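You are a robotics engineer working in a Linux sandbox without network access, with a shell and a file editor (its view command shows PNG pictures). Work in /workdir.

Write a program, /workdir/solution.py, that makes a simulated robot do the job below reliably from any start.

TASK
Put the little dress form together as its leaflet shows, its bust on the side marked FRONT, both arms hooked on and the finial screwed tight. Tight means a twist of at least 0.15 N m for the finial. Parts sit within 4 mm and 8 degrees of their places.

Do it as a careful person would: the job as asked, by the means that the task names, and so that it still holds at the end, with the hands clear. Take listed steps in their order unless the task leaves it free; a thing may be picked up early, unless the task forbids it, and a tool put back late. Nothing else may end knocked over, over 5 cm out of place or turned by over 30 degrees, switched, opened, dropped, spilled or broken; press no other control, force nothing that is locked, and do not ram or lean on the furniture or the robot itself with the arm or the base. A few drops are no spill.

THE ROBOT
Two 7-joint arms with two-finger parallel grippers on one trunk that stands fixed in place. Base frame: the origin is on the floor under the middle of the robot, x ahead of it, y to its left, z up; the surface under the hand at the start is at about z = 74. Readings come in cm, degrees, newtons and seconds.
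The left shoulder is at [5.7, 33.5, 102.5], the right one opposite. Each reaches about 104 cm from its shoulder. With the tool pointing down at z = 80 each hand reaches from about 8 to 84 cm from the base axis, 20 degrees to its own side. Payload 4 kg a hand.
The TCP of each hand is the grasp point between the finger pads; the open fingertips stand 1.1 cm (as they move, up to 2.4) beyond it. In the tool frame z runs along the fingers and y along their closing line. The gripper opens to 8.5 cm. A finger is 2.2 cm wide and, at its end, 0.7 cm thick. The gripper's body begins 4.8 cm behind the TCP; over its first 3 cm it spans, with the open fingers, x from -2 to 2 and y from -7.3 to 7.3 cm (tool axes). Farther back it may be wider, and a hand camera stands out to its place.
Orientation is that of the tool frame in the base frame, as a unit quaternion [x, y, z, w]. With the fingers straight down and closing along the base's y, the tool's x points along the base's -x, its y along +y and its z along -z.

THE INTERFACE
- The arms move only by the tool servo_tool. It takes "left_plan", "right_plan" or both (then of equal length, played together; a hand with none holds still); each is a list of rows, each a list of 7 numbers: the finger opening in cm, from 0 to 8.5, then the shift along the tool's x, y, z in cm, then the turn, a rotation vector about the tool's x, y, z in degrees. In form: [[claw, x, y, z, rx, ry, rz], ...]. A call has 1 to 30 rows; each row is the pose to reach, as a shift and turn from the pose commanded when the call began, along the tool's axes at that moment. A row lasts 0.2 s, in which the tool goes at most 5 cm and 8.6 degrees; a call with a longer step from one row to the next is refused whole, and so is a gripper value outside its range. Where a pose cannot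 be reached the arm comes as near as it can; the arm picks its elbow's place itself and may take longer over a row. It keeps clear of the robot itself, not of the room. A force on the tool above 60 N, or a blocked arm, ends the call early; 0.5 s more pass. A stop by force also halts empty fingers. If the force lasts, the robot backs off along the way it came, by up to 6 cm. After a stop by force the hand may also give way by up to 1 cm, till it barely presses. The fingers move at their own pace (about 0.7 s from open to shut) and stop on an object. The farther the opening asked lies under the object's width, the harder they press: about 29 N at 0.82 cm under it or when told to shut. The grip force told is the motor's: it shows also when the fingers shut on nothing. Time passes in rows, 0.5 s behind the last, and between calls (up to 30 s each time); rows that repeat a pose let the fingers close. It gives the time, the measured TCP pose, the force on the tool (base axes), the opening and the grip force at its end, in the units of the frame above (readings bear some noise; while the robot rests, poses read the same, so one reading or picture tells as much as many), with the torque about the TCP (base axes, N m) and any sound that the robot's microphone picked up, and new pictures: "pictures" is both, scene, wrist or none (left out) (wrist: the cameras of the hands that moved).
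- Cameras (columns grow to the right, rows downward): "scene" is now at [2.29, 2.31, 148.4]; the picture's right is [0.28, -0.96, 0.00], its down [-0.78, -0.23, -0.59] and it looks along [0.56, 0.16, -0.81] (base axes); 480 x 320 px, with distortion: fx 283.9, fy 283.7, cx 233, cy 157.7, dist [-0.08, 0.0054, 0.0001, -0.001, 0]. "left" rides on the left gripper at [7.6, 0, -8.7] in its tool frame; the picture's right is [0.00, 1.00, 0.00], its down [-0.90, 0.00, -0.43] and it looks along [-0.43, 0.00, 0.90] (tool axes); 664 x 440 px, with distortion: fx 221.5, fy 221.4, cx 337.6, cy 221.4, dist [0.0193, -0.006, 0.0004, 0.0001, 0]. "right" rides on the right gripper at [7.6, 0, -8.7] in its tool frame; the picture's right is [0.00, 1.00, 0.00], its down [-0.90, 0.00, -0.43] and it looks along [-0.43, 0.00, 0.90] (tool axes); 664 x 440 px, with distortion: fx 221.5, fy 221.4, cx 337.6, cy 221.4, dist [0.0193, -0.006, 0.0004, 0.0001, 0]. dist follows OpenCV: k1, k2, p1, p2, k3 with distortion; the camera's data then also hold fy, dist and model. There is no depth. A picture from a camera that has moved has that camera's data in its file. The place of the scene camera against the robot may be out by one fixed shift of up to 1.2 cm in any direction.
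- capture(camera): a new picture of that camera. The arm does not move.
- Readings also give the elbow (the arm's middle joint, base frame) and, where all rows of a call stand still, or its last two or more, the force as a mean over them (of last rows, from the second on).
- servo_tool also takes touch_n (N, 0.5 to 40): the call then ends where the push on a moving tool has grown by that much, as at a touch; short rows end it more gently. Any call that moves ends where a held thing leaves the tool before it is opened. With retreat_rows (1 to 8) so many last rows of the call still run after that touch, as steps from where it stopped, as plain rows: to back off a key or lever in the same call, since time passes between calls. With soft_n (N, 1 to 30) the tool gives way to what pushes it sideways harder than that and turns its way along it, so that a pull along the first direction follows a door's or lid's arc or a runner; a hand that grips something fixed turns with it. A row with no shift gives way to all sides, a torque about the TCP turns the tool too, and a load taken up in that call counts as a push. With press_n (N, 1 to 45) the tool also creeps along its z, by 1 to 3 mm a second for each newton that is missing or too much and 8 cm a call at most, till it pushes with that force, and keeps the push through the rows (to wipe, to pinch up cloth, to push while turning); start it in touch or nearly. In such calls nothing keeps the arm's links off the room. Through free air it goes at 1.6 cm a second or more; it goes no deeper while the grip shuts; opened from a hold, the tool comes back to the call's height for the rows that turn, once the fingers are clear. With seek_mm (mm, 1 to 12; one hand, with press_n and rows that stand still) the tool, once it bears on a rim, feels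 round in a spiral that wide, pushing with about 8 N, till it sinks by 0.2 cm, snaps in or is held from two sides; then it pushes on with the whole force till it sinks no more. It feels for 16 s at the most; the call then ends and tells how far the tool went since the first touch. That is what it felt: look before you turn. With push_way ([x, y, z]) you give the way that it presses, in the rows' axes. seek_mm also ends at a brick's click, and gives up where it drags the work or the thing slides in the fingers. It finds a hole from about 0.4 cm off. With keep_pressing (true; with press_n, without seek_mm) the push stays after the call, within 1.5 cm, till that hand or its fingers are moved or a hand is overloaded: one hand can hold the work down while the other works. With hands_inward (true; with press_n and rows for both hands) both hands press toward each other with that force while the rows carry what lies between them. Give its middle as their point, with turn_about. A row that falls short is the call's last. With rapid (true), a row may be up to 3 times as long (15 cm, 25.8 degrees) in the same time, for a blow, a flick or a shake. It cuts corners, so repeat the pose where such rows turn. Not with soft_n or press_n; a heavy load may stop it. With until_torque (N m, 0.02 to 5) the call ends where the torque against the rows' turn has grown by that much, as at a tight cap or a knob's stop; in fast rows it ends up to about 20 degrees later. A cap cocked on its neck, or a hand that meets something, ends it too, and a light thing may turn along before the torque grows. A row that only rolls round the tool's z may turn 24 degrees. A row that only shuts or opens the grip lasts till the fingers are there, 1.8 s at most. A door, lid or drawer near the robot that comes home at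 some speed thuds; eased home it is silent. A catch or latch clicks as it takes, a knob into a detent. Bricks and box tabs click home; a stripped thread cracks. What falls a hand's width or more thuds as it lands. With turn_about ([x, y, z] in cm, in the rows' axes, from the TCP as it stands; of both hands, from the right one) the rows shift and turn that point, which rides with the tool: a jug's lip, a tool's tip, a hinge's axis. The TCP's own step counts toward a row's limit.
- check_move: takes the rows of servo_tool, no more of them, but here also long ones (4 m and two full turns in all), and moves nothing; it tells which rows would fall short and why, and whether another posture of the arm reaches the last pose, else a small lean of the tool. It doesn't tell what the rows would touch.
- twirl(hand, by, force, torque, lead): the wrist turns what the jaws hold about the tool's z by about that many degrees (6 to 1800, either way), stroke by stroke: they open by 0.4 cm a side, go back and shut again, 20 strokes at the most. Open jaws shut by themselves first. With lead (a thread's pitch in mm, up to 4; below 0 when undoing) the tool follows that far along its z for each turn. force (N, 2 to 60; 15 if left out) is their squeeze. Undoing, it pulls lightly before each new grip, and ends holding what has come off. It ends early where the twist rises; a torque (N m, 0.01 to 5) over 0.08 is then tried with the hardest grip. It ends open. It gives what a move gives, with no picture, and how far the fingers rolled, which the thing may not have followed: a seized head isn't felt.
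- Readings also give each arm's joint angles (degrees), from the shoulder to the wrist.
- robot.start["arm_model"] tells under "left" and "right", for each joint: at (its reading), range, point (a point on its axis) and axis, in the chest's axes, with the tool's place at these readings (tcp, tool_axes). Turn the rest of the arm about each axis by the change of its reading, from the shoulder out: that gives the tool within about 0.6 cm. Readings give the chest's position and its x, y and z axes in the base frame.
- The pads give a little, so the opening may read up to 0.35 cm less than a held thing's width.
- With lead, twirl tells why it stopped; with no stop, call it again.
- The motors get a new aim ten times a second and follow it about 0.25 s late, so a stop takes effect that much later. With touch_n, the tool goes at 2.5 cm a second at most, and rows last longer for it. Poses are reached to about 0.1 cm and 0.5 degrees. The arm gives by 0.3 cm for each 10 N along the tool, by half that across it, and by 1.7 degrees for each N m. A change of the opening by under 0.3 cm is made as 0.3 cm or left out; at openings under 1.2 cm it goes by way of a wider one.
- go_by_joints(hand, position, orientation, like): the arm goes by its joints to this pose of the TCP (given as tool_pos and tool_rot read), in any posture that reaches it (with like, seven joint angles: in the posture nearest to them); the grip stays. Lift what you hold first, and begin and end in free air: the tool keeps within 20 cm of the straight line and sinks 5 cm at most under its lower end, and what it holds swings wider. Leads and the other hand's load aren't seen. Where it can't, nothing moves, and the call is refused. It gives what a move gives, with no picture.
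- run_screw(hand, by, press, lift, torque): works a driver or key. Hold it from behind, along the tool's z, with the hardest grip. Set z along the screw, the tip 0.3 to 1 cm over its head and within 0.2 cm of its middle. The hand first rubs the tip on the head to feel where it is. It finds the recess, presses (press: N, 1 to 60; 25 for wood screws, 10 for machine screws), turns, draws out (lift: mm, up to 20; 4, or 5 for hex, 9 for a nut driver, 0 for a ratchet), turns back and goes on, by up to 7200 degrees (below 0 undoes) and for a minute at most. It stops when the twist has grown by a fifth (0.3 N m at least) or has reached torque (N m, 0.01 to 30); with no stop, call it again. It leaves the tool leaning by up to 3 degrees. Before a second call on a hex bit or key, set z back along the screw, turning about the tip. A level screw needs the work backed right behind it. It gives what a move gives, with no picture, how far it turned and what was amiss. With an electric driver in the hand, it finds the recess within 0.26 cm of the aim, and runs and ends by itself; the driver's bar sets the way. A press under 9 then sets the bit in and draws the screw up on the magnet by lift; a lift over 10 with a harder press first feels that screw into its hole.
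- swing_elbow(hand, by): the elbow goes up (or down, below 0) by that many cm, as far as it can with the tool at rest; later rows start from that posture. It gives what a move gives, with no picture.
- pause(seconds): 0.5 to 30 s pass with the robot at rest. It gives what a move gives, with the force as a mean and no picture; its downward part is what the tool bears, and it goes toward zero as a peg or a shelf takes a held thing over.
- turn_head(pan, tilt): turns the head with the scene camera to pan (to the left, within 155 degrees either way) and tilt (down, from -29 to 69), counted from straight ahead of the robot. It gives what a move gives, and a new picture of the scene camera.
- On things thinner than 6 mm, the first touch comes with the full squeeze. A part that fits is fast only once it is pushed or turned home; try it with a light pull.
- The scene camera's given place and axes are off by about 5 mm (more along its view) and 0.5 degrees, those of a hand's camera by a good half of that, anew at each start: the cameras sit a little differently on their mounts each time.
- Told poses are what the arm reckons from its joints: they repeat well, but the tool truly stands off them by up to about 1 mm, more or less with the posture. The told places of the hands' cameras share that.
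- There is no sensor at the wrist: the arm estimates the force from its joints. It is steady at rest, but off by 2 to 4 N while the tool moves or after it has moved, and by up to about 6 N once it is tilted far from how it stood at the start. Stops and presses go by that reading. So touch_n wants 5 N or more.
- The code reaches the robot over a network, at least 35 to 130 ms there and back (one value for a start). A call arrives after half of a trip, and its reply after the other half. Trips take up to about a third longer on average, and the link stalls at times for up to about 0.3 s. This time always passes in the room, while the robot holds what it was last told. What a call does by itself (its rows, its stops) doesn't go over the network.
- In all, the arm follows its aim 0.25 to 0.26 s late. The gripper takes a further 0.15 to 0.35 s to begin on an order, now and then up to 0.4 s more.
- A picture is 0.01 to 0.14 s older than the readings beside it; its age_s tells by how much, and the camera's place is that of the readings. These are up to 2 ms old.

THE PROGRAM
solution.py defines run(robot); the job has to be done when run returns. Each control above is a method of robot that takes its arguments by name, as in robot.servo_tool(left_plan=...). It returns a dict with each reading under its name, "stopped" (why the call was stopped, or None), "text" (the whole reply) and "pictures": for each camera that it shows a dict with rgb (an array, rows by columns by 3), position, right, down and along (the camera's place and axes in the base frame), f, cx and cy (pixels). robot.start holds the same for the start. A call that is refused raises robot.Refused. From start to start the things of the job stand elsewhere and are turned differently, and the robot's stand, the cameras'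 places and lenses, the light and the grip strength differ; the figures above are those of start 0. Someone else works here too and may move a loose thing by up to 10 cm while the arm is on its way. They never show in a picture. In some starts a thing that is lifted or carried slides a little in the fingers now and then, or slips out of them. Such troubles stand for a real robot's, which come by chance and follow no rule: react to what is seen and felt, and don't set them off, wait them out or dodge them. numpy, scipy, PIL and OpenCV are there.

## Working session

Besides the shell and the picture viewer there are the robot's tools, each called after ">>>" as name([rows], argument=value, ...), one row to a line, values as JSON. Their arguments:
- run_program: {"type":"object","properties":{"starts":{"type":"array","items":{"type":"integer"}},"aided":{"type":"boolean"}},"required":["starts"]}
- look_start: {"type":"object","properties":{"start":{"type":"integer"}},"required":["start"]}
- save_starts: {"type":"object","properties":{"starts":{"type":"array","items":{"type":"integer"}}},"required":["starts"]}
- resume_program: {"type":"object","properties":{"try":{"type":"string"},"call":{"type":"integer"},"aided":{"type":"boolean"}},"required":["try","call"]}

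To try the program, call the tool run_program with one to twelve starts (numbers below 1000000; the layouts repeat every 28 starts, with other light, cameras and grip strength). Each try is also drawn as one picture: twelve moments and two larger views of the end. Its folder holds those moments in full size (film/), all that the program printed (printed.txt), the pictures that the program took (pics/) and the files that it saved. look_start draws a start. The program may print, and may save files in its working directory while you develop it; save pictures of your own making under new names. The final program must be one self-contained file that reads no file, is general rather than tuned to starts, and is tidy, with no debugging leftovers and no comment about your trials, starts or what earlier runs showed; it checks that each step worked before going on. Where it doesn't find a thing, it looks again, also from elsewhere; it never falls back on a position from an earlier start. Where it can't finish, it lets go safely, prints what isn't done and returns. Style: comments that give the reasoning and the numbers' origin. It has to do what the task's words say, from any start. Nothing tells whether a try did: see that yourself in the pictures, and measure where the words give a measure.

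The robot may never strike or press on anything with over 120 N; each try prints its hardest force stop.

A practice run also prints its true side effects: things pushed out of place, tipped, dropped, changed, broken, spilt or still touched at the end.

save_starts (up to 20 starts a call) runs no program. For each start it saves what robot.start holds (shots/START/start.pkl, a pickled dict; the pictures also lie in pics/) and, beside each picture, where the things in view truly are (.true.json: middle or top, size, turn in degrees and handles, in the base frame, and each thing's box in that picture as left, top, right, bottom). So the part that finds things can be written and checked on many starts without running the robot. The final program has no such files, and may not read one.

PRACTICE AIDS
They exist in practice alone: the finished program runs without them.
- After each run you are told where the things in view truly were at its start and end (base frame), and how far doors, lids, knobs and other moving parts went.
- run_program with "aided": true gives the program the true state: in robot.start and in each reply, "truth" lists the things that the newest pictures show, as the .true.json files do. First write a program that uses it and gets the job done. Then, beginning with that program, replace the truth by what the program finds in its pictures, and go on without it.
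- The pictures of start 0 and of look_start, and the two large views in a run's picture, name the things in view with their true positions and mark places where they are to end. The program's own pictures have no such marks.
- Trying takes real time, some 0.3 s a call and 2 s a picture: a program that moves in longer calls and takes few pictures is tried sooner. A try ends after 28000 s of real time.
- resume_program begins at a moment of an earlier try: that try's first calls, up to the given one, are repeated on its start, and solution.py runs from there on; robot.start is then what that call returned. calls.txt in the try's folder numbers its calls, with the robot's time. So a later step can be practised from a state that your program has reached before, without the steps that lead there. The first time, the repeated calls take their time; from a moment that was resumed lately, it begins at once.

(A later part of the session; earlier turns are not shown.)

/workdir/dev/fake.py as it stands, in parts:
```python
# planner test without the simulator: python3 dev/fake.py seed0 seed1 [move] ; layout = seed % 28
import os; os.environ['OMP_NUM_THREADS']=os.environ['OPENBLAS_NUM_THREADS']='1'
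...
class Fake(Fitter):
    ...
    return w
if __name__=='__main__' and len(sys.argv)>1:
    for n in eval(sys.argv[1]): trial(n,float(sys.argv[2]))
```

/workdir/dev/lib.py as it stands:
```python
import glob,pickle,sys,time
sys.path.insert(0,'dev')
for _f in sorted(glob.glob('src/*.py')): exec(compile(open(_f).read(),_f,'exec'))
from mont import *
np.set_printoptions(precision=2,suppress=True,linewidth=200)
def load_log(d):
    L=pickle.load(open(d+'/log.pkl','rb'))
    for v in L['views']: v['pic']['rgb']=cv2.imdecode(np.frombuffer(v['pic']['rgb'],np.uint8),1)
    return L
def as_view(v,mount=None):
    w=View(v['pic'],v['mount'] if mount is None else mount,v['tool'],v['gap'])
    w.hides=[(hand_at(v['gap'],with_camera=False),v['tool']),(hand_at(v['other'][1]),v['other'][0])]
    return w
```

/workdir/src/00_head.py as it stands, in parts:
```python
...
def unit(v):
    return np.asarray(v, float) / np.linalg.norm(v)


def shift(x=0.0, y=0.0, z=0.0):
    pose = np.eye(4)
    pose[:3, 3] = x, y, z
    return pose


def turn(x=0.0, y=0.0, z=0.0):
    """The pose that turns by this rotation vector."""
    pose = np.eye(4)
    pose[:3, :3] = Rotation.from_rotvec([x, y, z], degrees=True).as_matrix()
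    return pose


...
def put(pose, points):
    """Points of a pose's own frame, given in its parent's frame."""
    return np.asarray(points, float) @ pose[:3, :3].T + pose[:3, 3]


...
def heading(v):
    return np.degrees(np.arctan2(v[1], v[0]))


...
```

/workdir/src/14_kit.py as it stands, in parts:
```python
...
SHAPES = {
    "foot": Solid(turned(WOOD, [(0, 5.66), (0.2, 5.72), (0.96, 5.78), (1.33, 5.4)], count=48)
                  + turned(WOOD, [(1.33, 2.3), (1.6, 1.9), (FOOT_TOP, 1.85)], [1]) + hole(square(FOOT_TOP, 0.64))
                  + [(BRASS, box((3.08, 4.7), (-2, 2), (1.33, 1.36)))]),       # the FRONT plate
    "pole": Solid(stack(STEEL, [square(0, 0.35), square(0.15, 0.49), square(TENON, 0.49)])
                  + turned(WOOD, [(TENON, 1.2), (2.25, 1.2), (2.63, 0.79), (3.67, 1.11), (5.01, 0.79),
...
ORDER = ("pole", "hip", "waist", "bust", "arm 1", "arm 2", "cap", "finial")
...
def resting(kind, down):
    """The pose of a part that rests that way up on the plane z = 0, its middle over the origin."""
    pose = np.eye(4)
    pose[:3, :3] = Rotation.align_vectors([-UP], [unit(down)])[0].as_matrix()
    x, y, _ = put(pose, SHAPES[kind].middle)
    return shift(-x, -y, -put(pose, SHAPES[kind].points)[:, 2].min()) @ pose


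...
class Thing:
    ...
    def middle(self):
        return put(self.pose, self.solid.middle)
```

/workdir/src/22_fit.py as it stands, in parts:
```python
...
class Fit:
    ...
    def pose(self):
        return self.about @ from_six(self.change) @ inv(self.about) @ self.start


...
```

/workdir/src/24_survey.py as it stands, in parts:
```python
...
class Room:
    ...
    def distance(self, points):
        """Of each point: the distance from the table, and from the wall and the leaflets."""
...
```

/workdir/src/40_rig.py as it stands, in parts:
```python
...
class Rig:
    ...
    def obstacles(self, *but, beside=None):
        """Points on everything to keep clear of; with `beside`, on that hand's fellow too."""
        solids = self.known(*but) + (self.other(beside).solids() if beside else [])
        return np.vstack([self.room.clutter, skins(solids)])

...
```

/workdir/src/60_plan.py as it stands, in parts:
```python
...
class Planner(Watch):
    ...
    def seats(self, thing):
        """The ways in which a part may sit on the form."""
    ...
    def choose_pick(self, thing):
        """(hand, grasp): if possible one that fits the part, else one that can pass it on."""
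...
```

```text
  [574|v110] host finial: sup 0.71/96 ch [-0.01  0.02 -0.02 -0.   -0.    0.03] [63.51 -9.97 98.65] tilt 0.2 yaw 41.7 | err [0.01 0.03 0.05] true yaw 178.0 tilt 0
LEFT []
[574 t=1243 cpu=148] park left
[577 t=1253 cpu=148] park right
END t 1257.4 cpu 148.395277096
== end state 579

start 7: the program ran to its end; ended at 1082 s after 482 calls; force stops 0; side effects: none; picture: runs/025_start7/film.png
truly, at the start (base frame, cm): square pole middle [36.7, 3.4, 75.3], turned -36.0 degrees; hip section middle [50.2, 21.4, 76.3], turned 155.0 degrees; waist section middle [60.4, 10.2, 75.3], turned -40.0 degrees; bust section middle [73.0, -34.3, 78.0], turned 105.0 degrees; padded arm middle [68.3, -21.9, 74.7], turned -61.0 degrees; padded arm middle [52.1, -31.5, 74.7], turned -95.0 degrees; neck cap middle [63.3, 0.5, 74.5], turned -144.0 degrees; finial middle [63.5, -40.5, 75.4], turned -25.0 degrees; dress form foot middle [63.5, -10.0, 75.3], turned -90.0 degrees; pole holder middle [69.5, 15.0, 75.1], turned -90.0 degrees; broken gear middle [59.5, -50.5, 74.6], turned -90.0 degrees
truly, at the end (base frame, cm): square pole middle [63.5, -10.0, 86.4], turned -2.0 degrees; hip section middle [63.6, -10.0, 83.3], turned -92.0 degrees; waist section middle [63.6, -10.0, 86.9], turned -92.0 degrees; bust section middle [63.3, -10.0, 92.2], turned -92.0 degrees; padded arm middle [63.3, -14.6, 89.5], turned -92.0 degrees; padded arm middle [63.7, -5.4, 89.5], turned 88.0 degrees; neck cap middle [63.6, -10.0, 96.7], turned -87.0 degrees; finial middle [63.5, -10.0, 98.6], turned -76.0 degrees; broken gear middle [59.5, -50.5, 74.6], turned -90.0 degrees
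| err [-0.08  0.11  0.08] true yaw -89.0 tilt 0
  [363|v84] host pole: sup 0.00/5 ch [ 0.    0.   -0.   -0.01  0.02 -0.  ] [ 63.42 -10.05  86.44] tilt 0.2 yaw 178.5 | err [-0.08 -0.05  0.04] true yaw -2.0 tilt 0
  [363|v84] load finial: sup 0.77/78 ch [-0.01  0.02  0.01  0.17  0.96  0.  ] [ 63.4  -10.    99.26] tilt 1.7 yaw -64.1 | err [-0.1   0.1   0.06] true yaw -89.0 tilt 0
  [363] lowered finial: -0.07 [-0.5  0.8  1.7]
  [368|v86] form foot: sup 0.77/615 ch [-0.01 -0.03 -0.01  0.01 -0.01 -0.03] [63.5  -9.95 75.36] tilt 0.3 yaw 177.7 | err [0.   0.05 0.06] true yaw -90.0 tilt 0
  [368|v86] host finial: sup 0.80/84 ch [-0.    0.04 -0.11 -0.01 -0.   -0.03] [63.42 -9.95 99.21] tilt 0.2 yaw -16.5 | err [-0.08  0.05  0.01] true yaw -89.0 tilt 0
== state 368: finial
[368 t=783 cpu=134] tighten
[368 t=783 cpu=135] go_to right <[ 63.  -11.9 106.9] head 78 tilt 15 cam up>
[368 t=783 cpu=135] park left [[  5.23  38.79 -19.7   50.6  
[373 t=800 cpu=136] go_to left <[ 55.8 -10.   95.4] head 0 tilt 78 cam up>
  [379|v88] form foot: sup 0.79/691 ch [ 0.08  0.14 -0.06 -0.   -0.   -0.17] [ 63.41 -10.08  75.3 ] tilt 0.3 yaw 177.5 | err [-0.09 -0.08  0.  ] true yaw -90.0 tilt 0
  [379|v88] host finial: sup 0.91/96 ch [ 0.05  0.01 -0.01 -0.    0.01 -0.  ] [ 63.39 -10.09  99.14] tilt 0.2 yaw -16.7 | err [-0.11 -0.09 -0.06] true yaw -89.0 tilt 0
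  [385] twist finial: 0.02 0.46
  [389] twist finial: 0.01 0.43
  [393] twist finial: 0.0 0.41
  [397] twist finial: 0.0 0.38
  [401] twist finial: 0.03 0.35
  [405] twist finial: 0.01 0.32
  [409] twist finial: 0.01 0.3
  [413] twist finial: 0.03 0.27
  [417] twist finial: -0.03 0.24
  [421] twist finial: 0.01 0.21
  [425] twist finial: 0.01 0.18
  [429] twist finial: 0.04 0.16
  [433] twist finial: 0.01 0.13
  [437] twist finial: 0.02 0.1
  [441] twist finial: 0.02 0.07
  [445] twist finial: 0.02 0.05
  [449] twist finial: 0.02 0.02
  [453] twist finial: 0.02 0.0
  [457] twist finial: 0.03 0.0
  [461] twist finial: -0.01 0.0
  [465] twist finial: 0.05 0.0
  [469] twist finial: 0.26 0.0
  [474|v90] form foot: sup 0.76/685 ch [-0.04 -0.01 -0.04  0.    0.   -0.6 ] [ 63.45 -10.08  75.26] tilt 0.3 yaw 176.9 | err [-0.05 -0.08 -0.04] true yaw -90.0 tilt 0
  [474|v90] host finial: sup 0.83/87 ch [ 0.02  0.   -0.07  0.    0.   -0.02] [ 63.44 -10.07  98.54] tilt 0.2 yaw 42.7 | err [-0.06 -0.07 -0.06] true yaw -76.0 tilt 0
LEFT []
[474 t=1068 cpu=139] park left
[477 t=1078 cpu=139] park right
END t 1082.3 cpu 139.440151432
== end state 479

start 8: the program ran to its end; ended at 1214 s after 542 calls; force stops 0; side effects: none; picture: runs/025_start8/film.png
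truly, at the start (base frame, cm): square pole middle [77.5, 22.0, 75.3], turned -178.0 degrees; hip section middle [50.5, 14.8, 76.3], turned 159.0 degrees; waist section middle [46.3, -12.6, 75.3], turned 133.0 degrees; bust section middle [75.2, -6.1, 78.0], turned 107.0 degrees; padded arm middle [57.2, -18.1, 74.7], turned -87.0 degrees; padded arm middle [48.4, -23.9, 74.7], turned -98.0 degrees; neck cap middle [64.3, 29.2, 74.5], turned 31.0 degrees; finial middle [65.8, -19.7, 75.4], turned 101.0 degrees; dress form foot middle [63.5, -5.0, 75.3], turned -90.0 degrees; pole holder middle [69.5, 20.0, 75.1], turned -90.0 degrees; broken gear middle [59.5, -45.5, 74.6], turned -90.0 degrees
truly, at the end (base frame, cm): square pole middle [63.5, -5.0, 86.4], turned -3.0 degrees; hip section middle [63.5, -5.0, 83.3], turned -94.0 degrees; waist section middle [63.5, -5.0, 86.9], turned -93.0 degrees; bust section middle [63.3, -4.9, 92.2], turned -94.0 degrees; padded arm middle [63.3, -9.6, 89.5], turned -94.0 degrees; padded arm middle [63.8, -0.3, 89.5], turned 86.0 degrees; neck cap middle [63.6, -4.9, 96.7], turned -4.0 degrees; finial middle [63.5, -5.0, 98.6], turned 77.0 degrees; broken gear middle [59.5, -45.5, 74.6], turned -90.0 degrees
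 -0.   -0.02] [63.54 -5.01 99.22] tilt 0.1 yaw -0.6 | err [ 0.04 -0.01  0.02] true yaw 53.0 tilt 0
  [389] twist finial: 0.03 0.55
  [393] twist finial: 0.02 0.52
  [397] twist finial: 0.02 0.49
  [401] twist finial: 0.02 0.46
  [405] twist finial: 0.02 0.44
  [409] twist finial: 0.04 0.41
  [413] twist finial: 0.02 0.38
  [417] twist finial: 0.02 0.35
  [421] twist finial: 0.02 0.32
  [425] twist finial: 0.03 0.3
  [429] twist finial: -0.01 0.27
  [433] twist finial: 0.02 0.24
  [437] twist finial: 0.01 0.21
  [441] twist finial: 0.01 0.19
  [445] twist finial: 0.02 0.16
  [449] twist finial: 0.02 0.13
  [453] twist finial: 0.02 0.1
  [457] twist finial: 0.03 0.07
  [461] twist finial: 0.02 0.05
  [465] twist finial: 0.01 0.02
  [469] twist finial: 0.02 0.0
  [473] twist finial: 0.1 0.0
  [477] twist finial: 0.14 0.0
  [481] twist finial: 0.17 0.0
  [485] twist finial: 0.12 0.0
  [489] twist finial: 0.04 0.0
  [493] twist finial: 0.1 0.0
  [497] twist finial: 0.1 0.0
  [501] twist finial: 0.1 0.0
  [505] twist finial: 0.01 0.0
  [509] twist finial: 0.05 0.0
  [513] twist finial: 0.06 0.0
  [520|v96] form foot: sup 0.78/687 ch [-0.   -0.06 -0.02 -0.01  0.   -2.05] [63.55 -4.94 75.27] tilt 0.2 yaw 177.3 | err [ 0.05  0.06 -0.03] true yaw -91.0 tilt 0
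  [520|v96] host finial: sup 0.74/93 ch [-0.01 -0.   -0.02  0.   -0.   -0.04] [63.53 -4.96 98.6 ] tilt 0.1 yaw 42.3 | err [0.03 0.04 0.  ] true yaw 77.0 tilt 0
Trouble: the finial stands -0.02 cm over the cap and takes 0.17 N m.
== state 520: finial
[520 t=1175 cpu=143] tighten
[520 t=1175 cpu=144] go_to right <[ 63.1  -6.9 106.3] head 77 tilt 15 cam up>
[522 t=1179 cpu=145] go_to left <[56.  -5.  94.8] head 0 tilt 78 cam up>
  [526|v98] form foot: sup 0.76/707 ch [-0.    0.02  0.   -0.   -0.   -0.05] [63.55 -4.96 75.28] tilt 0.2 yaw 177.2 | err [ 0.05  0.04 -0.02] true yaw -91.0 tilt 0
  [526|v98] host finial: sup 0.70/96 ch [-0.   -0.    0.01  0.   -0.    0.  ] [63.54 -4.98 98.62] tilt 0.1 yaw 42.3 | err [0.04 0.02 0.02] true yaw 77.0 tilt 0
  [532] twist finial: 0.23 0.0
  [537|v100] form foot: sup 0.76/690 ch [ 0.01 -0.   -0.01 -0.    0.   -0.53] [63.54 -4.96 75.27] tilt 0.2 yaw 176.7 | err [ 0.04  0.04 -0.03] true yaw -91.0 tilt 0
  [537|v100] host finial: sup 0.71/97 ch [-0.    0.    0.    0.   -0.   -0.02] [63.53 -4.97 98.61] tilt 0.1 yaw 41.8 | err [0.03 0.03 0.01] true yaw 77.0 tilt 0
LEFT []
[537 t=1201 cpu=146] park left
[540 t=1210 cpu=146] park right
END t 1214.4 cpu 146.385581664
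== end state 542

start 9: the program ran to its end; ended at 285 s after 142 calls; force stops 0; side effects: none; picture: runs/025_start9/film.png
truly, at the start (base frame, cm): square pole middle [73.4, 21.4, 75.3], turned -51.0 degrees; hip section middle [74.9, 4.1, 76.3], turned 145.0 degrees; waist section middle [63.7, 3.3, 75.3], turned 30.0 degrees; bust section middle [76.8, -21.7, 78.0], turned 3.0 degrees; padded arm middle [51.3, -11.4, 74.7], turned -121.0 degrees; padded arm middle [49.3, -21.5, 74.7], turned -70.0 degrees; neck cap middle [54.7, 7.9, 74.5], turned -159.0 degrees; finial middle [63.5, -36.4, 75.4], turned 40.0 degrees; dress form foot middle [68.5, -10.0, 75.3], turned -90.0 degrees; pole holder middle [74.5, 15.0, 75.1], turned -90.0 degrees; broken gear middle [64.5, -50.5, 74.6], turned -90.0 degrees
truly, at the end (base frame, cm): square pole middle [68.5, -10.0, 86.4], turned 90.0 degrees; hip section middle [79.6, -2.8, 76.3], turned -137.0 degrees; waist section middle [63.7, 3.3, 75.3], turned 30.0 degrees; bust section middle [76.8, -21.7, 78.0], turned 3.0 degrees; padded arm middle [51.3, -11.4, 74.7], turned -121.0 degrees; padded arm middle [49.3, -21.5, 74.7], turned -70.0 degrees; neck cap middle [54.7, 7.9, 74.5], turned -159.0 degrees; finial middle [63.5, -36.4, 75.4], turned 40.0 degrees
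  -6. 104.] head 0 tilt 30 cam up>
[94 t=196 cpu=76] go_to right <[52. -8. 96.] head -180 tilt 0 cam down>
[97 t=199 cpu=76] park right
[99 t=203 cpu=83] pick hip left G(w5.3 c0.0 True)
[100 t=211 cpu=83] go_to left <[80.2 -1.8 83.2] head -36 tilt 44 cam down>
  [104|v27] recheck hip: sup 0.63/166 ch [ 0.04 -0.05  0.    0.    0.   -1.42] [80.9  -2.28 76.3 ] tilt 0.0 yaw 52.7 | err [-0.1   0.02  0.  ] true yaw 144.0 tilt 0
  [104|v27] recheck waist: sup 0.00/0 ch [0. 0. 0. 0. 0. 0.] [63.61  3.34 75.27] tilt 0.0 yaw 119.4 | err [-0.09  0.04 -0.03] true yaw 30.0 tilt 0
  [110|v28] in hand hip: sup 0.61/160 ch [ 0.14 -0.05 -0.02  0.11 -0.11  0.2 ] [80.97 -2.35 82.87] tilt 0.2 yaw 53.0 | err [-0.03 -0.05 -0.03] true yaw 144.0 tilt 0
== state 110: hip
[110 t=232 cpu=84] insert left Seat(pole 180)
[110 t=232 cpu=84] go_to left <[ 68.6  -9.1 103. ] head -91 tilt 44 cam down>
  [111] go_by_joints stopped: stopped (left hand): the held thing left the tool; the commanded pose is now the measured one {'left': array([-2. , -0.4, -0.2]), 'right': array([ 0.6, -0.7, -0.2])}
Trouble: the hip has slipped out of the left hand.
== state 111: hip
[111 t=237 cpu=84] find_lost
[112 t=239 cpu=84] go_to left <[ 50.  20. 102.] head 90 tilt 0 cam down>
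[116 t=244 cpu=85] go_to left <[ 67.  27. 100.] head 0 tilt 25 cam up>
[119 t=250 cpu=85] go_to left <[66.  6. 98.] head 0 tilt 30 cam up>
[122 t=254 cpu=85] go_to left <[52.  8. 96.] head 180 tilt 0 cam down>
[125 t=258 cpu=85] park left
[128 t=262 cpu=85] go_to right <[ 50. -20. 102.] head -90 tilt 0 cam down>
[131 t=268 cpu=85] go_to right <[ 67. -27. 100.] head 0 tilt 25 cam up>
[134 t=274 cpu=86] go_to right <[ 66.  -6. 104.] head 0 tilt 30 cam up>
[137 t=278 cpu=86] go_to right <[52. -8. 96.] head -180 tilt 0 cam down>
[140 t=281 cpu=86] park right
Trouble: no way is found to take the hip.
== state 142: hip
Trouble: no way is found to take the hip.
== state 142: hip
Trouble: no way is found to take the hip.
== state 142: hip
Trouble: no way is found to take the hip.
== state 142: hip
Trouble: no way is found to take the hip.
== state 142: hip
Trouble: no way is found to take the hip.
== state 142: hip
Trouble: no way is found to take the hip.
== state 142: hip
Trouble: no way is found to take the hip.
== state 142: hip
Trouble: no way is found to take the hip.
LEFT ['hip', 'waist', 'bust', 'arm 1', 'arm 2', 'cap', 'finial']
[142 t=285 cpu=94] park left
[142 t=285 cpu=94] park right
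END t 284.8 cpu 94.371737155
== end state 142

start 10: the program ran to its end; ended at 1083 s after 501 calls; force stops 0; side effects: none; picture: runs/025_start10/film.png
truly, at the start (base frame, cm): square pole middle [61.8, 3.5, 75.3], turned -92.0 degrees; hip section middle [45.3, -13.2, 76.3], turned -135.0 degrees; waist section middle [53.3, 17.8, 75.3], turned -18.0 degrees; bust section middle [51.5, -37.7, 78.0], turned -177.0 degrees; padded arm middle [61.4, -23.9, 74.7], turned -84.0 degrees; padded arm middle [48.4, -22.9, 74.7], turned -79.0 degrees; neck cap middle [64.2, 24.2, 74.5], turned -21.0 degrees; finial middle [71.5, -32.6, 75.4], turned 150.0 degrees; dress form foot middle [63.5, -10.0, 75.3], turned -90.0 degrees; pole holder middle [69.5, 15.0, 75.1], turned -90.0 degrees
truly, at the end (base frame, cm): square pole middle [63.5, -10.0, 86.4], turned -3.0 degrees; hip section middle [63.5, -10.0, 83.3], turned -93.0 degrees; waist section middle [63.5, -10.0, 86.9], turned 87.0 degrees; bust section middle [63.3, -10.0, 92.2], turned -93.0 degrees; padded arm middle [63.7, -5.4, 89.5], turned 87.0 degrees; padded arm middle [63.3, -14.6, 89.5], turned -93.0 degrees; neck cap middle [63.5, -10.0, 96.7], turned -82.0 degrees; finial middle [63.5, -10.0, 98.6], turned 134.0 degrees; broken gear middle [59.5, -50.5, 74.6], turned -90.0 degrees
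-34.7 | err [-0.07  0.03  0.04] true yaw 114.0 tilt 0
  [385|v100] host pole: sup 0.22/6 ch [-0. -0. -0.  0. -0.  0.] [63.53 -9.98 86.38] tilt 0.1 yaw 178.6 | err [ 0.03  0.02 -0.02] true yaw -1.0 tilt 0
  [385|v100] load finial: sup 0.82/82 ch [ 0.01  0.    0.    0.13  0.48 -0.  ] [63.53 -9.97 99.25] tilt 1.0 yaw -34.7 | err [-0.07  0.03  0.05] true yaw 114.0 tilt 0
  [385] lowered finial: -0.02 [ 0.  -2.8  4.9]
  [390|v102] form foot: sup 0.84/614 ch [ 0.01  0.05 -0.   -0.    0.   -0.08] [ 63.48 -10.04  75.31] tilt 0.3 yaw 179.1 | err [-0.02 -0.04  0.01] true yaw -90.0 tilt 0
  [390|v102] host finial: sup 0.84/83 ch [-0.02  0.01 -0.06 -0.   -0.    0.01] [ 63.5  -10.01  99.22] tilt 0.1 yaw 13.6 | err [-0.   -0.01  0.02] true yaw 114.0 tilt 0
== state 390: finial
[390 t=781 cpu=134] tighten
[390 t=781 cpu=134] go_to right <[ 63.1 -12.  106.9] head 79 tilt 15 cam up>
[390 t=781 cpu=134] park left [[  5.19  39.06 -19.68  50.06 
[395 t=798 cpu=135] go_to left <[56.2 -8.1 95.3] head -15 tilt 78 cam up>
  [401|v104] form foot: sup 0.77/696 ch [ 0.03 -0.04 -0.05 -0.02  0.01  0.01] [ 63.46 -10.    75.26] tilt 0.3 yaw 179.1 | err [-0.04 -0.   -0.04] true yaw -90.0 tilt 0
  [401|v104] host finial: sup 0.92/98 ch [-0.   -0.02 -0.01  0.01  0.   -0.  ] [ 63.47 -10.    99.16] tilt 0.0 yaw 13.6 | err [-0.03 -0.   -0.04] true yaw 114.0 tilt 0
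  [407] twist finial: 0.05 0.51
  [411] twist finial: 0.02 0.49
  [415] twist finial: 0.02 0.46
  [419] twist finial: 0.04 0.43
  [423] twist finial: 0.02 0.4
  [427] twist finial: 0.05 0.38
  [431] twist finial: 0.03 0.35
  [435] twist finial: 0.02 0.32
  [439] twist finial: 0.03 0.29
  [443] twist finial: 0.02 0.26
  [447] twist finial: 0.02 0.24
  [451] twist finial: -0.01 0.21
  [455] twist finial: 0.02 0.18
  [459] twist finial: 0.04 0.15
  [463] twist finial: -0.03 0.13
  [467] twist finial: 0.02 0.1
  [471] twist finial: 0.02 0.07
  [475] twist finial: 0.01 0.04
  [479] twist finial: 0.03 0.01
  [483] twist finial: 0.02 0.0
  [487] twist finial: 0.05 0.0
  [491] twist finial: 0.25 0.0
  [496|v106] form foot: sup 0.74/700 ch [ 0.   -0.03 -0.04 -0.01  0.02 -1.55] [63.46 -9.97 75.22] tilt 0.3 yaw 177.6 | err [-0.04  0.03 -0.08] true yaw -90.0 tilt 0
  [496|v106] host finial: sup 0.82/98 ch [-0.01  0.   -0.03  0.   -0.   -0.02] [63.46 -9.98 98.55] tilt 0.1 yaw 42.0 | err [-0.04  0.02 -0.05] true yaw 134.0 tilt 0
LEFT []
[496 t=1068 cpu=138] park left
[499 t=1079 cpu=138] park right
END t 1083.0 cpu 138.580546438
== end state 501
```

```bash
cd /workdir; nproc; free -g | head -2; for s in 0 2 3 4 5 6 7 8 9 10; do echo "--- $s"; grep "Trouble\|stopped\|TEXT\|left out\|On the form" runs/025_start$s/printed.txt | cut -c1-170 | uniq | head -12; done
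```

```text
2
               total        used        free      shared  buff/cache   available
Mem:               3           0           3           0           0           3
--- 0
--- 2
Trouble: the pole has shifted in the fingers.
  [115] go_by_joints stopped: stopped (right hand): the held thing left the tool; the commanded pose is now the measured one {'left': array([-0.7,  1.6,  2.6]), 'right': 
  [115] TEXT heard: thud
Trouble: the hip has slipped out of the right hand.
  [202] servo_tool stopped: stopped in row 6 (left hand): the force on the tool changed by as much as was asked; the commanded pose now lies on the row's line, as far alo
Trouble: the waist is no longer where it lay.
--- 3
  [41] servo_tool stopped: stopped in row 5 (right hand): the held thing left the tool; the commanded pose is now the measured one {'left': array([-1.4,  0.5,  2.2]), 'ri
Trouble: the pole has slipped out of the right hand.
--- 4
Trouble: the hip is no longer where it lay.
--- 5
--- 6
Trouble: the hip has shifted in the fingers.
  [146] servo_tool stopped: stopped in row 7 (right hand): the held thing left the tool; the commanded pose is now the measured one {'left': array([-0.5, -0.6,  0.7]), 'r
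Trouble: the waist has slipped out of the right hand.
--- 7
--- 8
Trouble: the hip has shifted in the fingers.
Trouble: the finial stands -0.02 cm over the cap and takes 0.17 N m.
--- 9
Trouble: the hip is no longer where it lay.
  [111] go_by_joints stopped: stopped (left hand): the held thing left the tool; the commanded pose is now the measured one {'left': array([-2. , -0.4, -0.2]), 'right': a
Trouble: the hip has slipped out of the left hand.
Trouble: no way is found to take the hip.
--- 10
Trouble: the finial is no longer where it lay.
```

View /workdir/runs/025_start9/film.png

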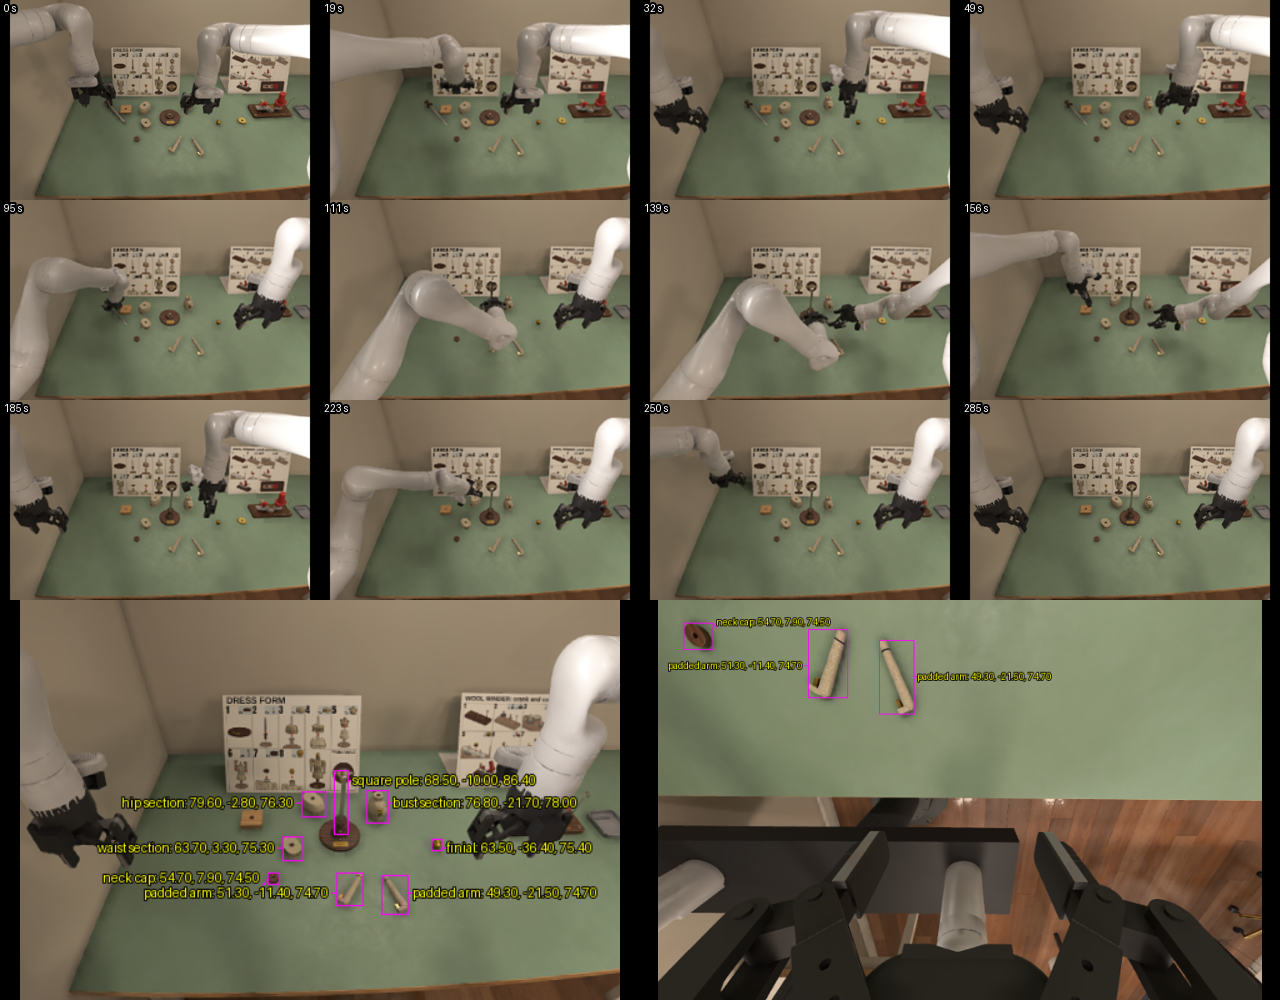

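```bash
cd /workdir && cat > dev/mc.py <<'EOF'
# how often is there no way to take a displaced part: python3 dev/mc.py "seeds" "names" [rest index]
import sys; ARGS=sys.argv[1:]; sys.argv=sys.argv[:1]
exec(open('dev/fake.py').read())
def stage(n,name):
    with contextlib.redirect_stdout(io.StringIO()): w=Fake(n,0)
    for k in ORDER[:ORDER.index(name)]:
        t=w.things[k]; s=w.seats(t)[0]; t.pose=s.host.pose@s.offset; t.fitted=True
    return w
def displace(w,name,rng,down=None):
    thing=w.things[name]; m=thing.middle; keep=thing.pose
    for _ in range(500):
        p=keep if down is None else shift(m[0],m[1],74)@resting(thing.kind,down)
        p=shift(*put(turn(z=rng.uniform(0,360)),(rng.uniform(2,10),0,0)))@shift(*m)@turn(z=rng.uniform(-180,180)*(0.3 if thing.kind=='pole' else 1))@shift(*-m)@p
        sk=put(p,thing.solid.skin)
        if cKDTree(w.obstacles(thing)).query(sk)[0].min()>1 and w.room.distance(sk)[1].min()>1 and sk[:,0].min()>30: return p
if __name__=='__main__' and ARGS:
  for name in ARGS[1].split(','):
    bad=0; N=0; T=time.process_time()
    for n in eval(ARGS[0]):
        w=stage(n,name); thing=w.things[name]; keep=thing.pose; rng=np.random.default_rng(n)
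        for k in range(3):
            thing.pose=keep; thing.pose=displace(w,name,rng,eval(ARGS[2]) if len(ARGS)>2 else None); N+=1
            try: w.choose_pick(thing)
            except Trouble:
                bad+=1; near=cKDTree(w.obstacles(thing)).query(put(thing.pose,thing.solid.skin))[0].min()
                print('  ',name,n,k,thing.middle.round(1),'yaw',round(heading(thing.pose[:3,0 if thing.pose[2,2]>.9 else 2])),'foot',w.things['foot'].middle[:2].round(1),f'near {near:.1f} back {w.room.distance(put(thing.pose,thing.solid.skin))[1].min():.1f}',flush=True)
    print(name,bad,'of',N,f'{time.process_time()-T:.0f}s',flush=True)
EOF
(timeout 560 python3 dev/mc.py "range(28)" "hip,waist,bust" > /tmp/mc1.txt 2>&1 &) ; timeout 560 python3 dev/mc.py "range(28)" "cap,finial,pole" > /tmp/mc2.txt 2>&1; cat /tmp/mc1.txt /tmp/mc2.txt
```

```text
   hip 4 0 [82.2  6.1 76.3] yaw -2 foot [68.5 -5. ] near 7.9 back 2.0
   hip 13 2 [73.8  5.8 76.3] yaw 77 foot [ 68.5 -10. ] near 3.3 back 7.8
hip 2 of 84 32s
waist 0 of 84 36s
cap 0 of 84 34s
   finial 6 1 [ 62.6 -18.5  75.4] yaw 165 foot [ 63.5 -10. ] near 1.6 back 15.8
finial 1 of 84 30s
   pole 8 2 [80.9 22.4 75.3] yaw -99 foot [63.5 -5. ] near 6.9 back 2.7
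   pole 9 1 [82.  21.7 75.3] yaw 91 foot [ 68.5 -10. ] near 2.8 back 2.8
pole 2 of 84 47s
```

```bash
cd /workdir && sleep 45; cat /tmp/mc1.txt; timeout 500 python3 dev/mc.py "range(0,28,2)" "arm 1,arm 2"
```

```text
   hip 4 0 [82.2  6.1 76.3] yaw -2 foot [68.5 -5. ] near 7.9 back 2.0
   hip 13 2 [73.8  5.8 76.3] yaw 77 foot [ 68.5 -10. ] near 3.3 back 7.8
hip 2 of 84 32s
waist 0 of 84 36s
arm 1 0 of 42 27s
   arm 2 4 1 [ 74.  -15.5  74.8] yaw -13 foot [68.5 -5. ] near 3.6 back 6.9
   arm 2 16 2 [ 61.8 -28.1  74.8] yaw -171 foot [68.5  0. ] near 1.1 back 27.0
arm 2 2 of 42 24s
```

```bash
cd /workdir && ps aux | grep mc.py | head; cat /tmp/mc1.txt; timeout 300 python3 dev/mc.py "range(0,28,2)" "bust"
```

```text
agent     4733  0.0  0.0   4320  2636 ?        S    03:51   0:00 grep mc.py
   hip 4 0 [82.2  6.1 76.3] yaw -2 foot [68.5 -5. ] near 7.9 back 2.0
   hip 13 2 [73.8  5.8 76.3] yaw 77 foot [ 68.5 -10. ] near 3.3 back 7.8
hip 2 of 84 32s
waist 0 of 84 36s
bust 0 of 84 110s
bust 0 of 42 51s
```

```bash
cd /workdir && cat > /tmp/rests.py <<'EOF'
exec(open('dev/lib.py').read())
rng=np.random.default_rng(0)
for kind in ('hip','waist','bust','cap','finial','arm'):
    s=SHAPES[kind]; P=rng.uniform(s.points.min(0),s.points.max(0),(200000,3)); c=P[s.distance(P)<0].mean(0)
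    D=rng.normal(size=(6000,3)); D/=np.linalg.norm(D,axis=1)[:,None]; H=((s.points-c)@D.T).max(0)
    tr=cKDTree(D); nb=tr.query(D,14)[1]; nxt=nb[np.arange(len(D)),H[nb].argmin(1)]
    for _ in range(8): nxt=nxt[nxt]
    print(kind,'com',c)
    u,n=np.unique(nxt,return_counts=True)
    for i,k in sorted(zip(u,n),key=lambda x:-x[1])[:9]:
        from scipy.optimize import minimize
        r=minimize(lambda d:((s.points-c)@unit(d)).max(),D[i],method='Nelder-Mead',options=dict(xatol=1e-3,fatol=1e-4))
        print('   ',unit(r.x),f'h {r.fun:.2f} share {k/60:.0f}%')
EOF
python3 /tmp/rests.py; ls start0/pics; python3 -c "
import json;d=json.load(open('/workdir/shots/0/pics/000_left.true.json'));print(json.dumps(d)[:900])"
```

```text
hip com [ 0.   -0.01  2.18]
    [ 0.99 -0.04  0.11] h 2.59 share 28%
    [-0.99  0.04  0.11] h 2.60 share 27%
    [-0.  0. -1.] h 2.18 share 21%
    [0. 0. 1.] h 2.43 share 9%
    [-0. -0.  1.] h 2.43 share 6%
    [-0.08 -0.91  0.41] h 3.87 share 3%
    [-0.08  0.91  0.41] h 3.89 share 2%
    [-0.  0.  1.] h 2.43 share 2%
    [-0.99  0.04  0.11] h 2.60 share 1%
waist com [-0.  -0.   1.3]
    [-0. -0. -1.] h 1.30 share 28%
    [0. 0. 1.] h 1.30 share 27%
    [-1.   -0.04 -0.  ] h 2.17 share 11%
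    [ 1.    0.04 -0.  ] h 2.18 share 11%
    [1.   0.04 0.  ] h 2.18 share 9%
    [-1.   -0.04  0.  ] h 2.17 share 3%
    [-1. -0. -0.] h 2.18 share 2%
    [-0.09 -1.   -0.  ] h 3.12 share 1%
    [-1.   -0.04  0.01] h 2.18 share 1%
bust com [ 0.05 -0.    3.29]
    [-0.98  0.04  0.17] h 2.47 share 37%
    [0.94 0.   0.34] h 2.77 share 13%
    [ 0.94 -0.    0.34] h 2.77 share 11%
    [-0.  0. -1.] h 3.29 share 11%
    [ 0.94  0.   -0.35] h 3.17 share 7%
    [ 0.94 -0.    0.34] h 2.77 share 3%
    [ 0.06 -0.95 -0.31] h 3.98 share 2%
    [-0.03  0.95 -0.31] h 3.99 share 2%
    [0.94 0.   0.34] h 2.77 share 2%
cap com [ 0.  -0.   0.5]
    [ 0.  0. -1.] h 0.50 share 35%
    [0. 0. 1.] h 0.50 share 32%
    [-0.77 -0.63 -0.  ] h 1.40 share 2%
    [-0.96  0.29 -0.  ] h 1.40 share 2%
    [-1.  -0.1  0. ] h 1.40 share 2%
    [-0.77  0.63  0.  ] h 1.41 share 2%
    [ 0.63 -0.77  0.01] h 1.40 share 2%
    [0.1 1.  0. ] h 1.40 share 1%
    [-0.63 -0.77 -0.  ] h 1.40 share 1%
finial com [0.   0.   1.45]
    [-0. -0. -1.] h 1.45 share 8%
    [-0.1 -1.   0. ] h 1.23 share 3%
    [ 0.96 -0.09 -0.27] h 1.24 share 3%
    [ 0.88  0.47 -0.  ] h 1.22 share 2%
    [ 0.09  0.96 -0.27] h 1.24 share 2%
    [-0.59 -0.05  0.8 ] h 1.32 share 2%
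    [ 0.77  0.63 -0.  ] h 1.22 share 2%
    [-0.88 -0.47 -0.  ] h 1.23 share 2%
    [-0.61  0.74 -0.27] h 1.24 share 2%
arm com [-0.    1.36 -3.26]
    [-0.99 -0.1  -0.04] h 0.81 share 9%
    [-0.   -0.99 -0.15] h 1.32 share 7%
    [ 0.99 -0.1  -0.04] h 0.81 share 6%
    [ 0.99 -0.1  -0.04] h 0.81 share 6%
    [ 0.99 -0.1  -0.04] h 0.81 share 6%
    [-0.51  0.86 -0.04] h 0.95 share 6%
    [ 0.99 -0.1  -0.04] h 0.81 share 5%
    [ 0.99 -0.1  -0.04] h 0.81 share 5%
    [-0.38 -0.91 -0.16] h 1.41 share 5%
000_left.json
000_left.png
000_right.json
000_right.png
000_scene.json
000_scene.png
{"time_s": 0.0, "things": [{"name": "square pole", "centre": [48.0, 4.9, 75.3], "size": [3.6, 3.6, 23.2], "yaw": -44.0, "tilt": 95, "foot_top_z": [72.5, 78.1], "box": [146, 114, 267, 216]}, {"name": "hip section", "centre": [43.8, 30.6, 76.3], "size": [8.2, 5.4, 4.6], "yaw": -64.0, "tilt": 0, "foot_top_z": [74.0, 78.6], "box": [338, 119, 389, 163]}, {"name": "waist section", "centre": [67.2, 13.1, 75.3], "size": [6.4, 4.5, 2.6], "yaw": 179.0, "tilt": 0, "foot_top_z": [74.0, 76.6], "box": [261, 245, 285, 277]}, {"name": "bust section", "centre": [74.8, 2.1, 78.0], "size": [8.9, 5.6, 8.0], "yaw": 100.0, "tilt": 0, "foot_top_z": [74.0, 82.0]}, {"name": "padded arm", "centre": [52.3, -12.3, 74.7], "size": [2.9, 1.8, 10.3], "yaw": -65.0, "tilt": 88, "foot_top_z": [73.5, 76.0], "box": [90, 162, 144, 217]}, {"name": "padded arm", "centre": [63.2, -24.4, 74.7], "size": [2.9, 1.8, 10.3], "yaw": -
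```

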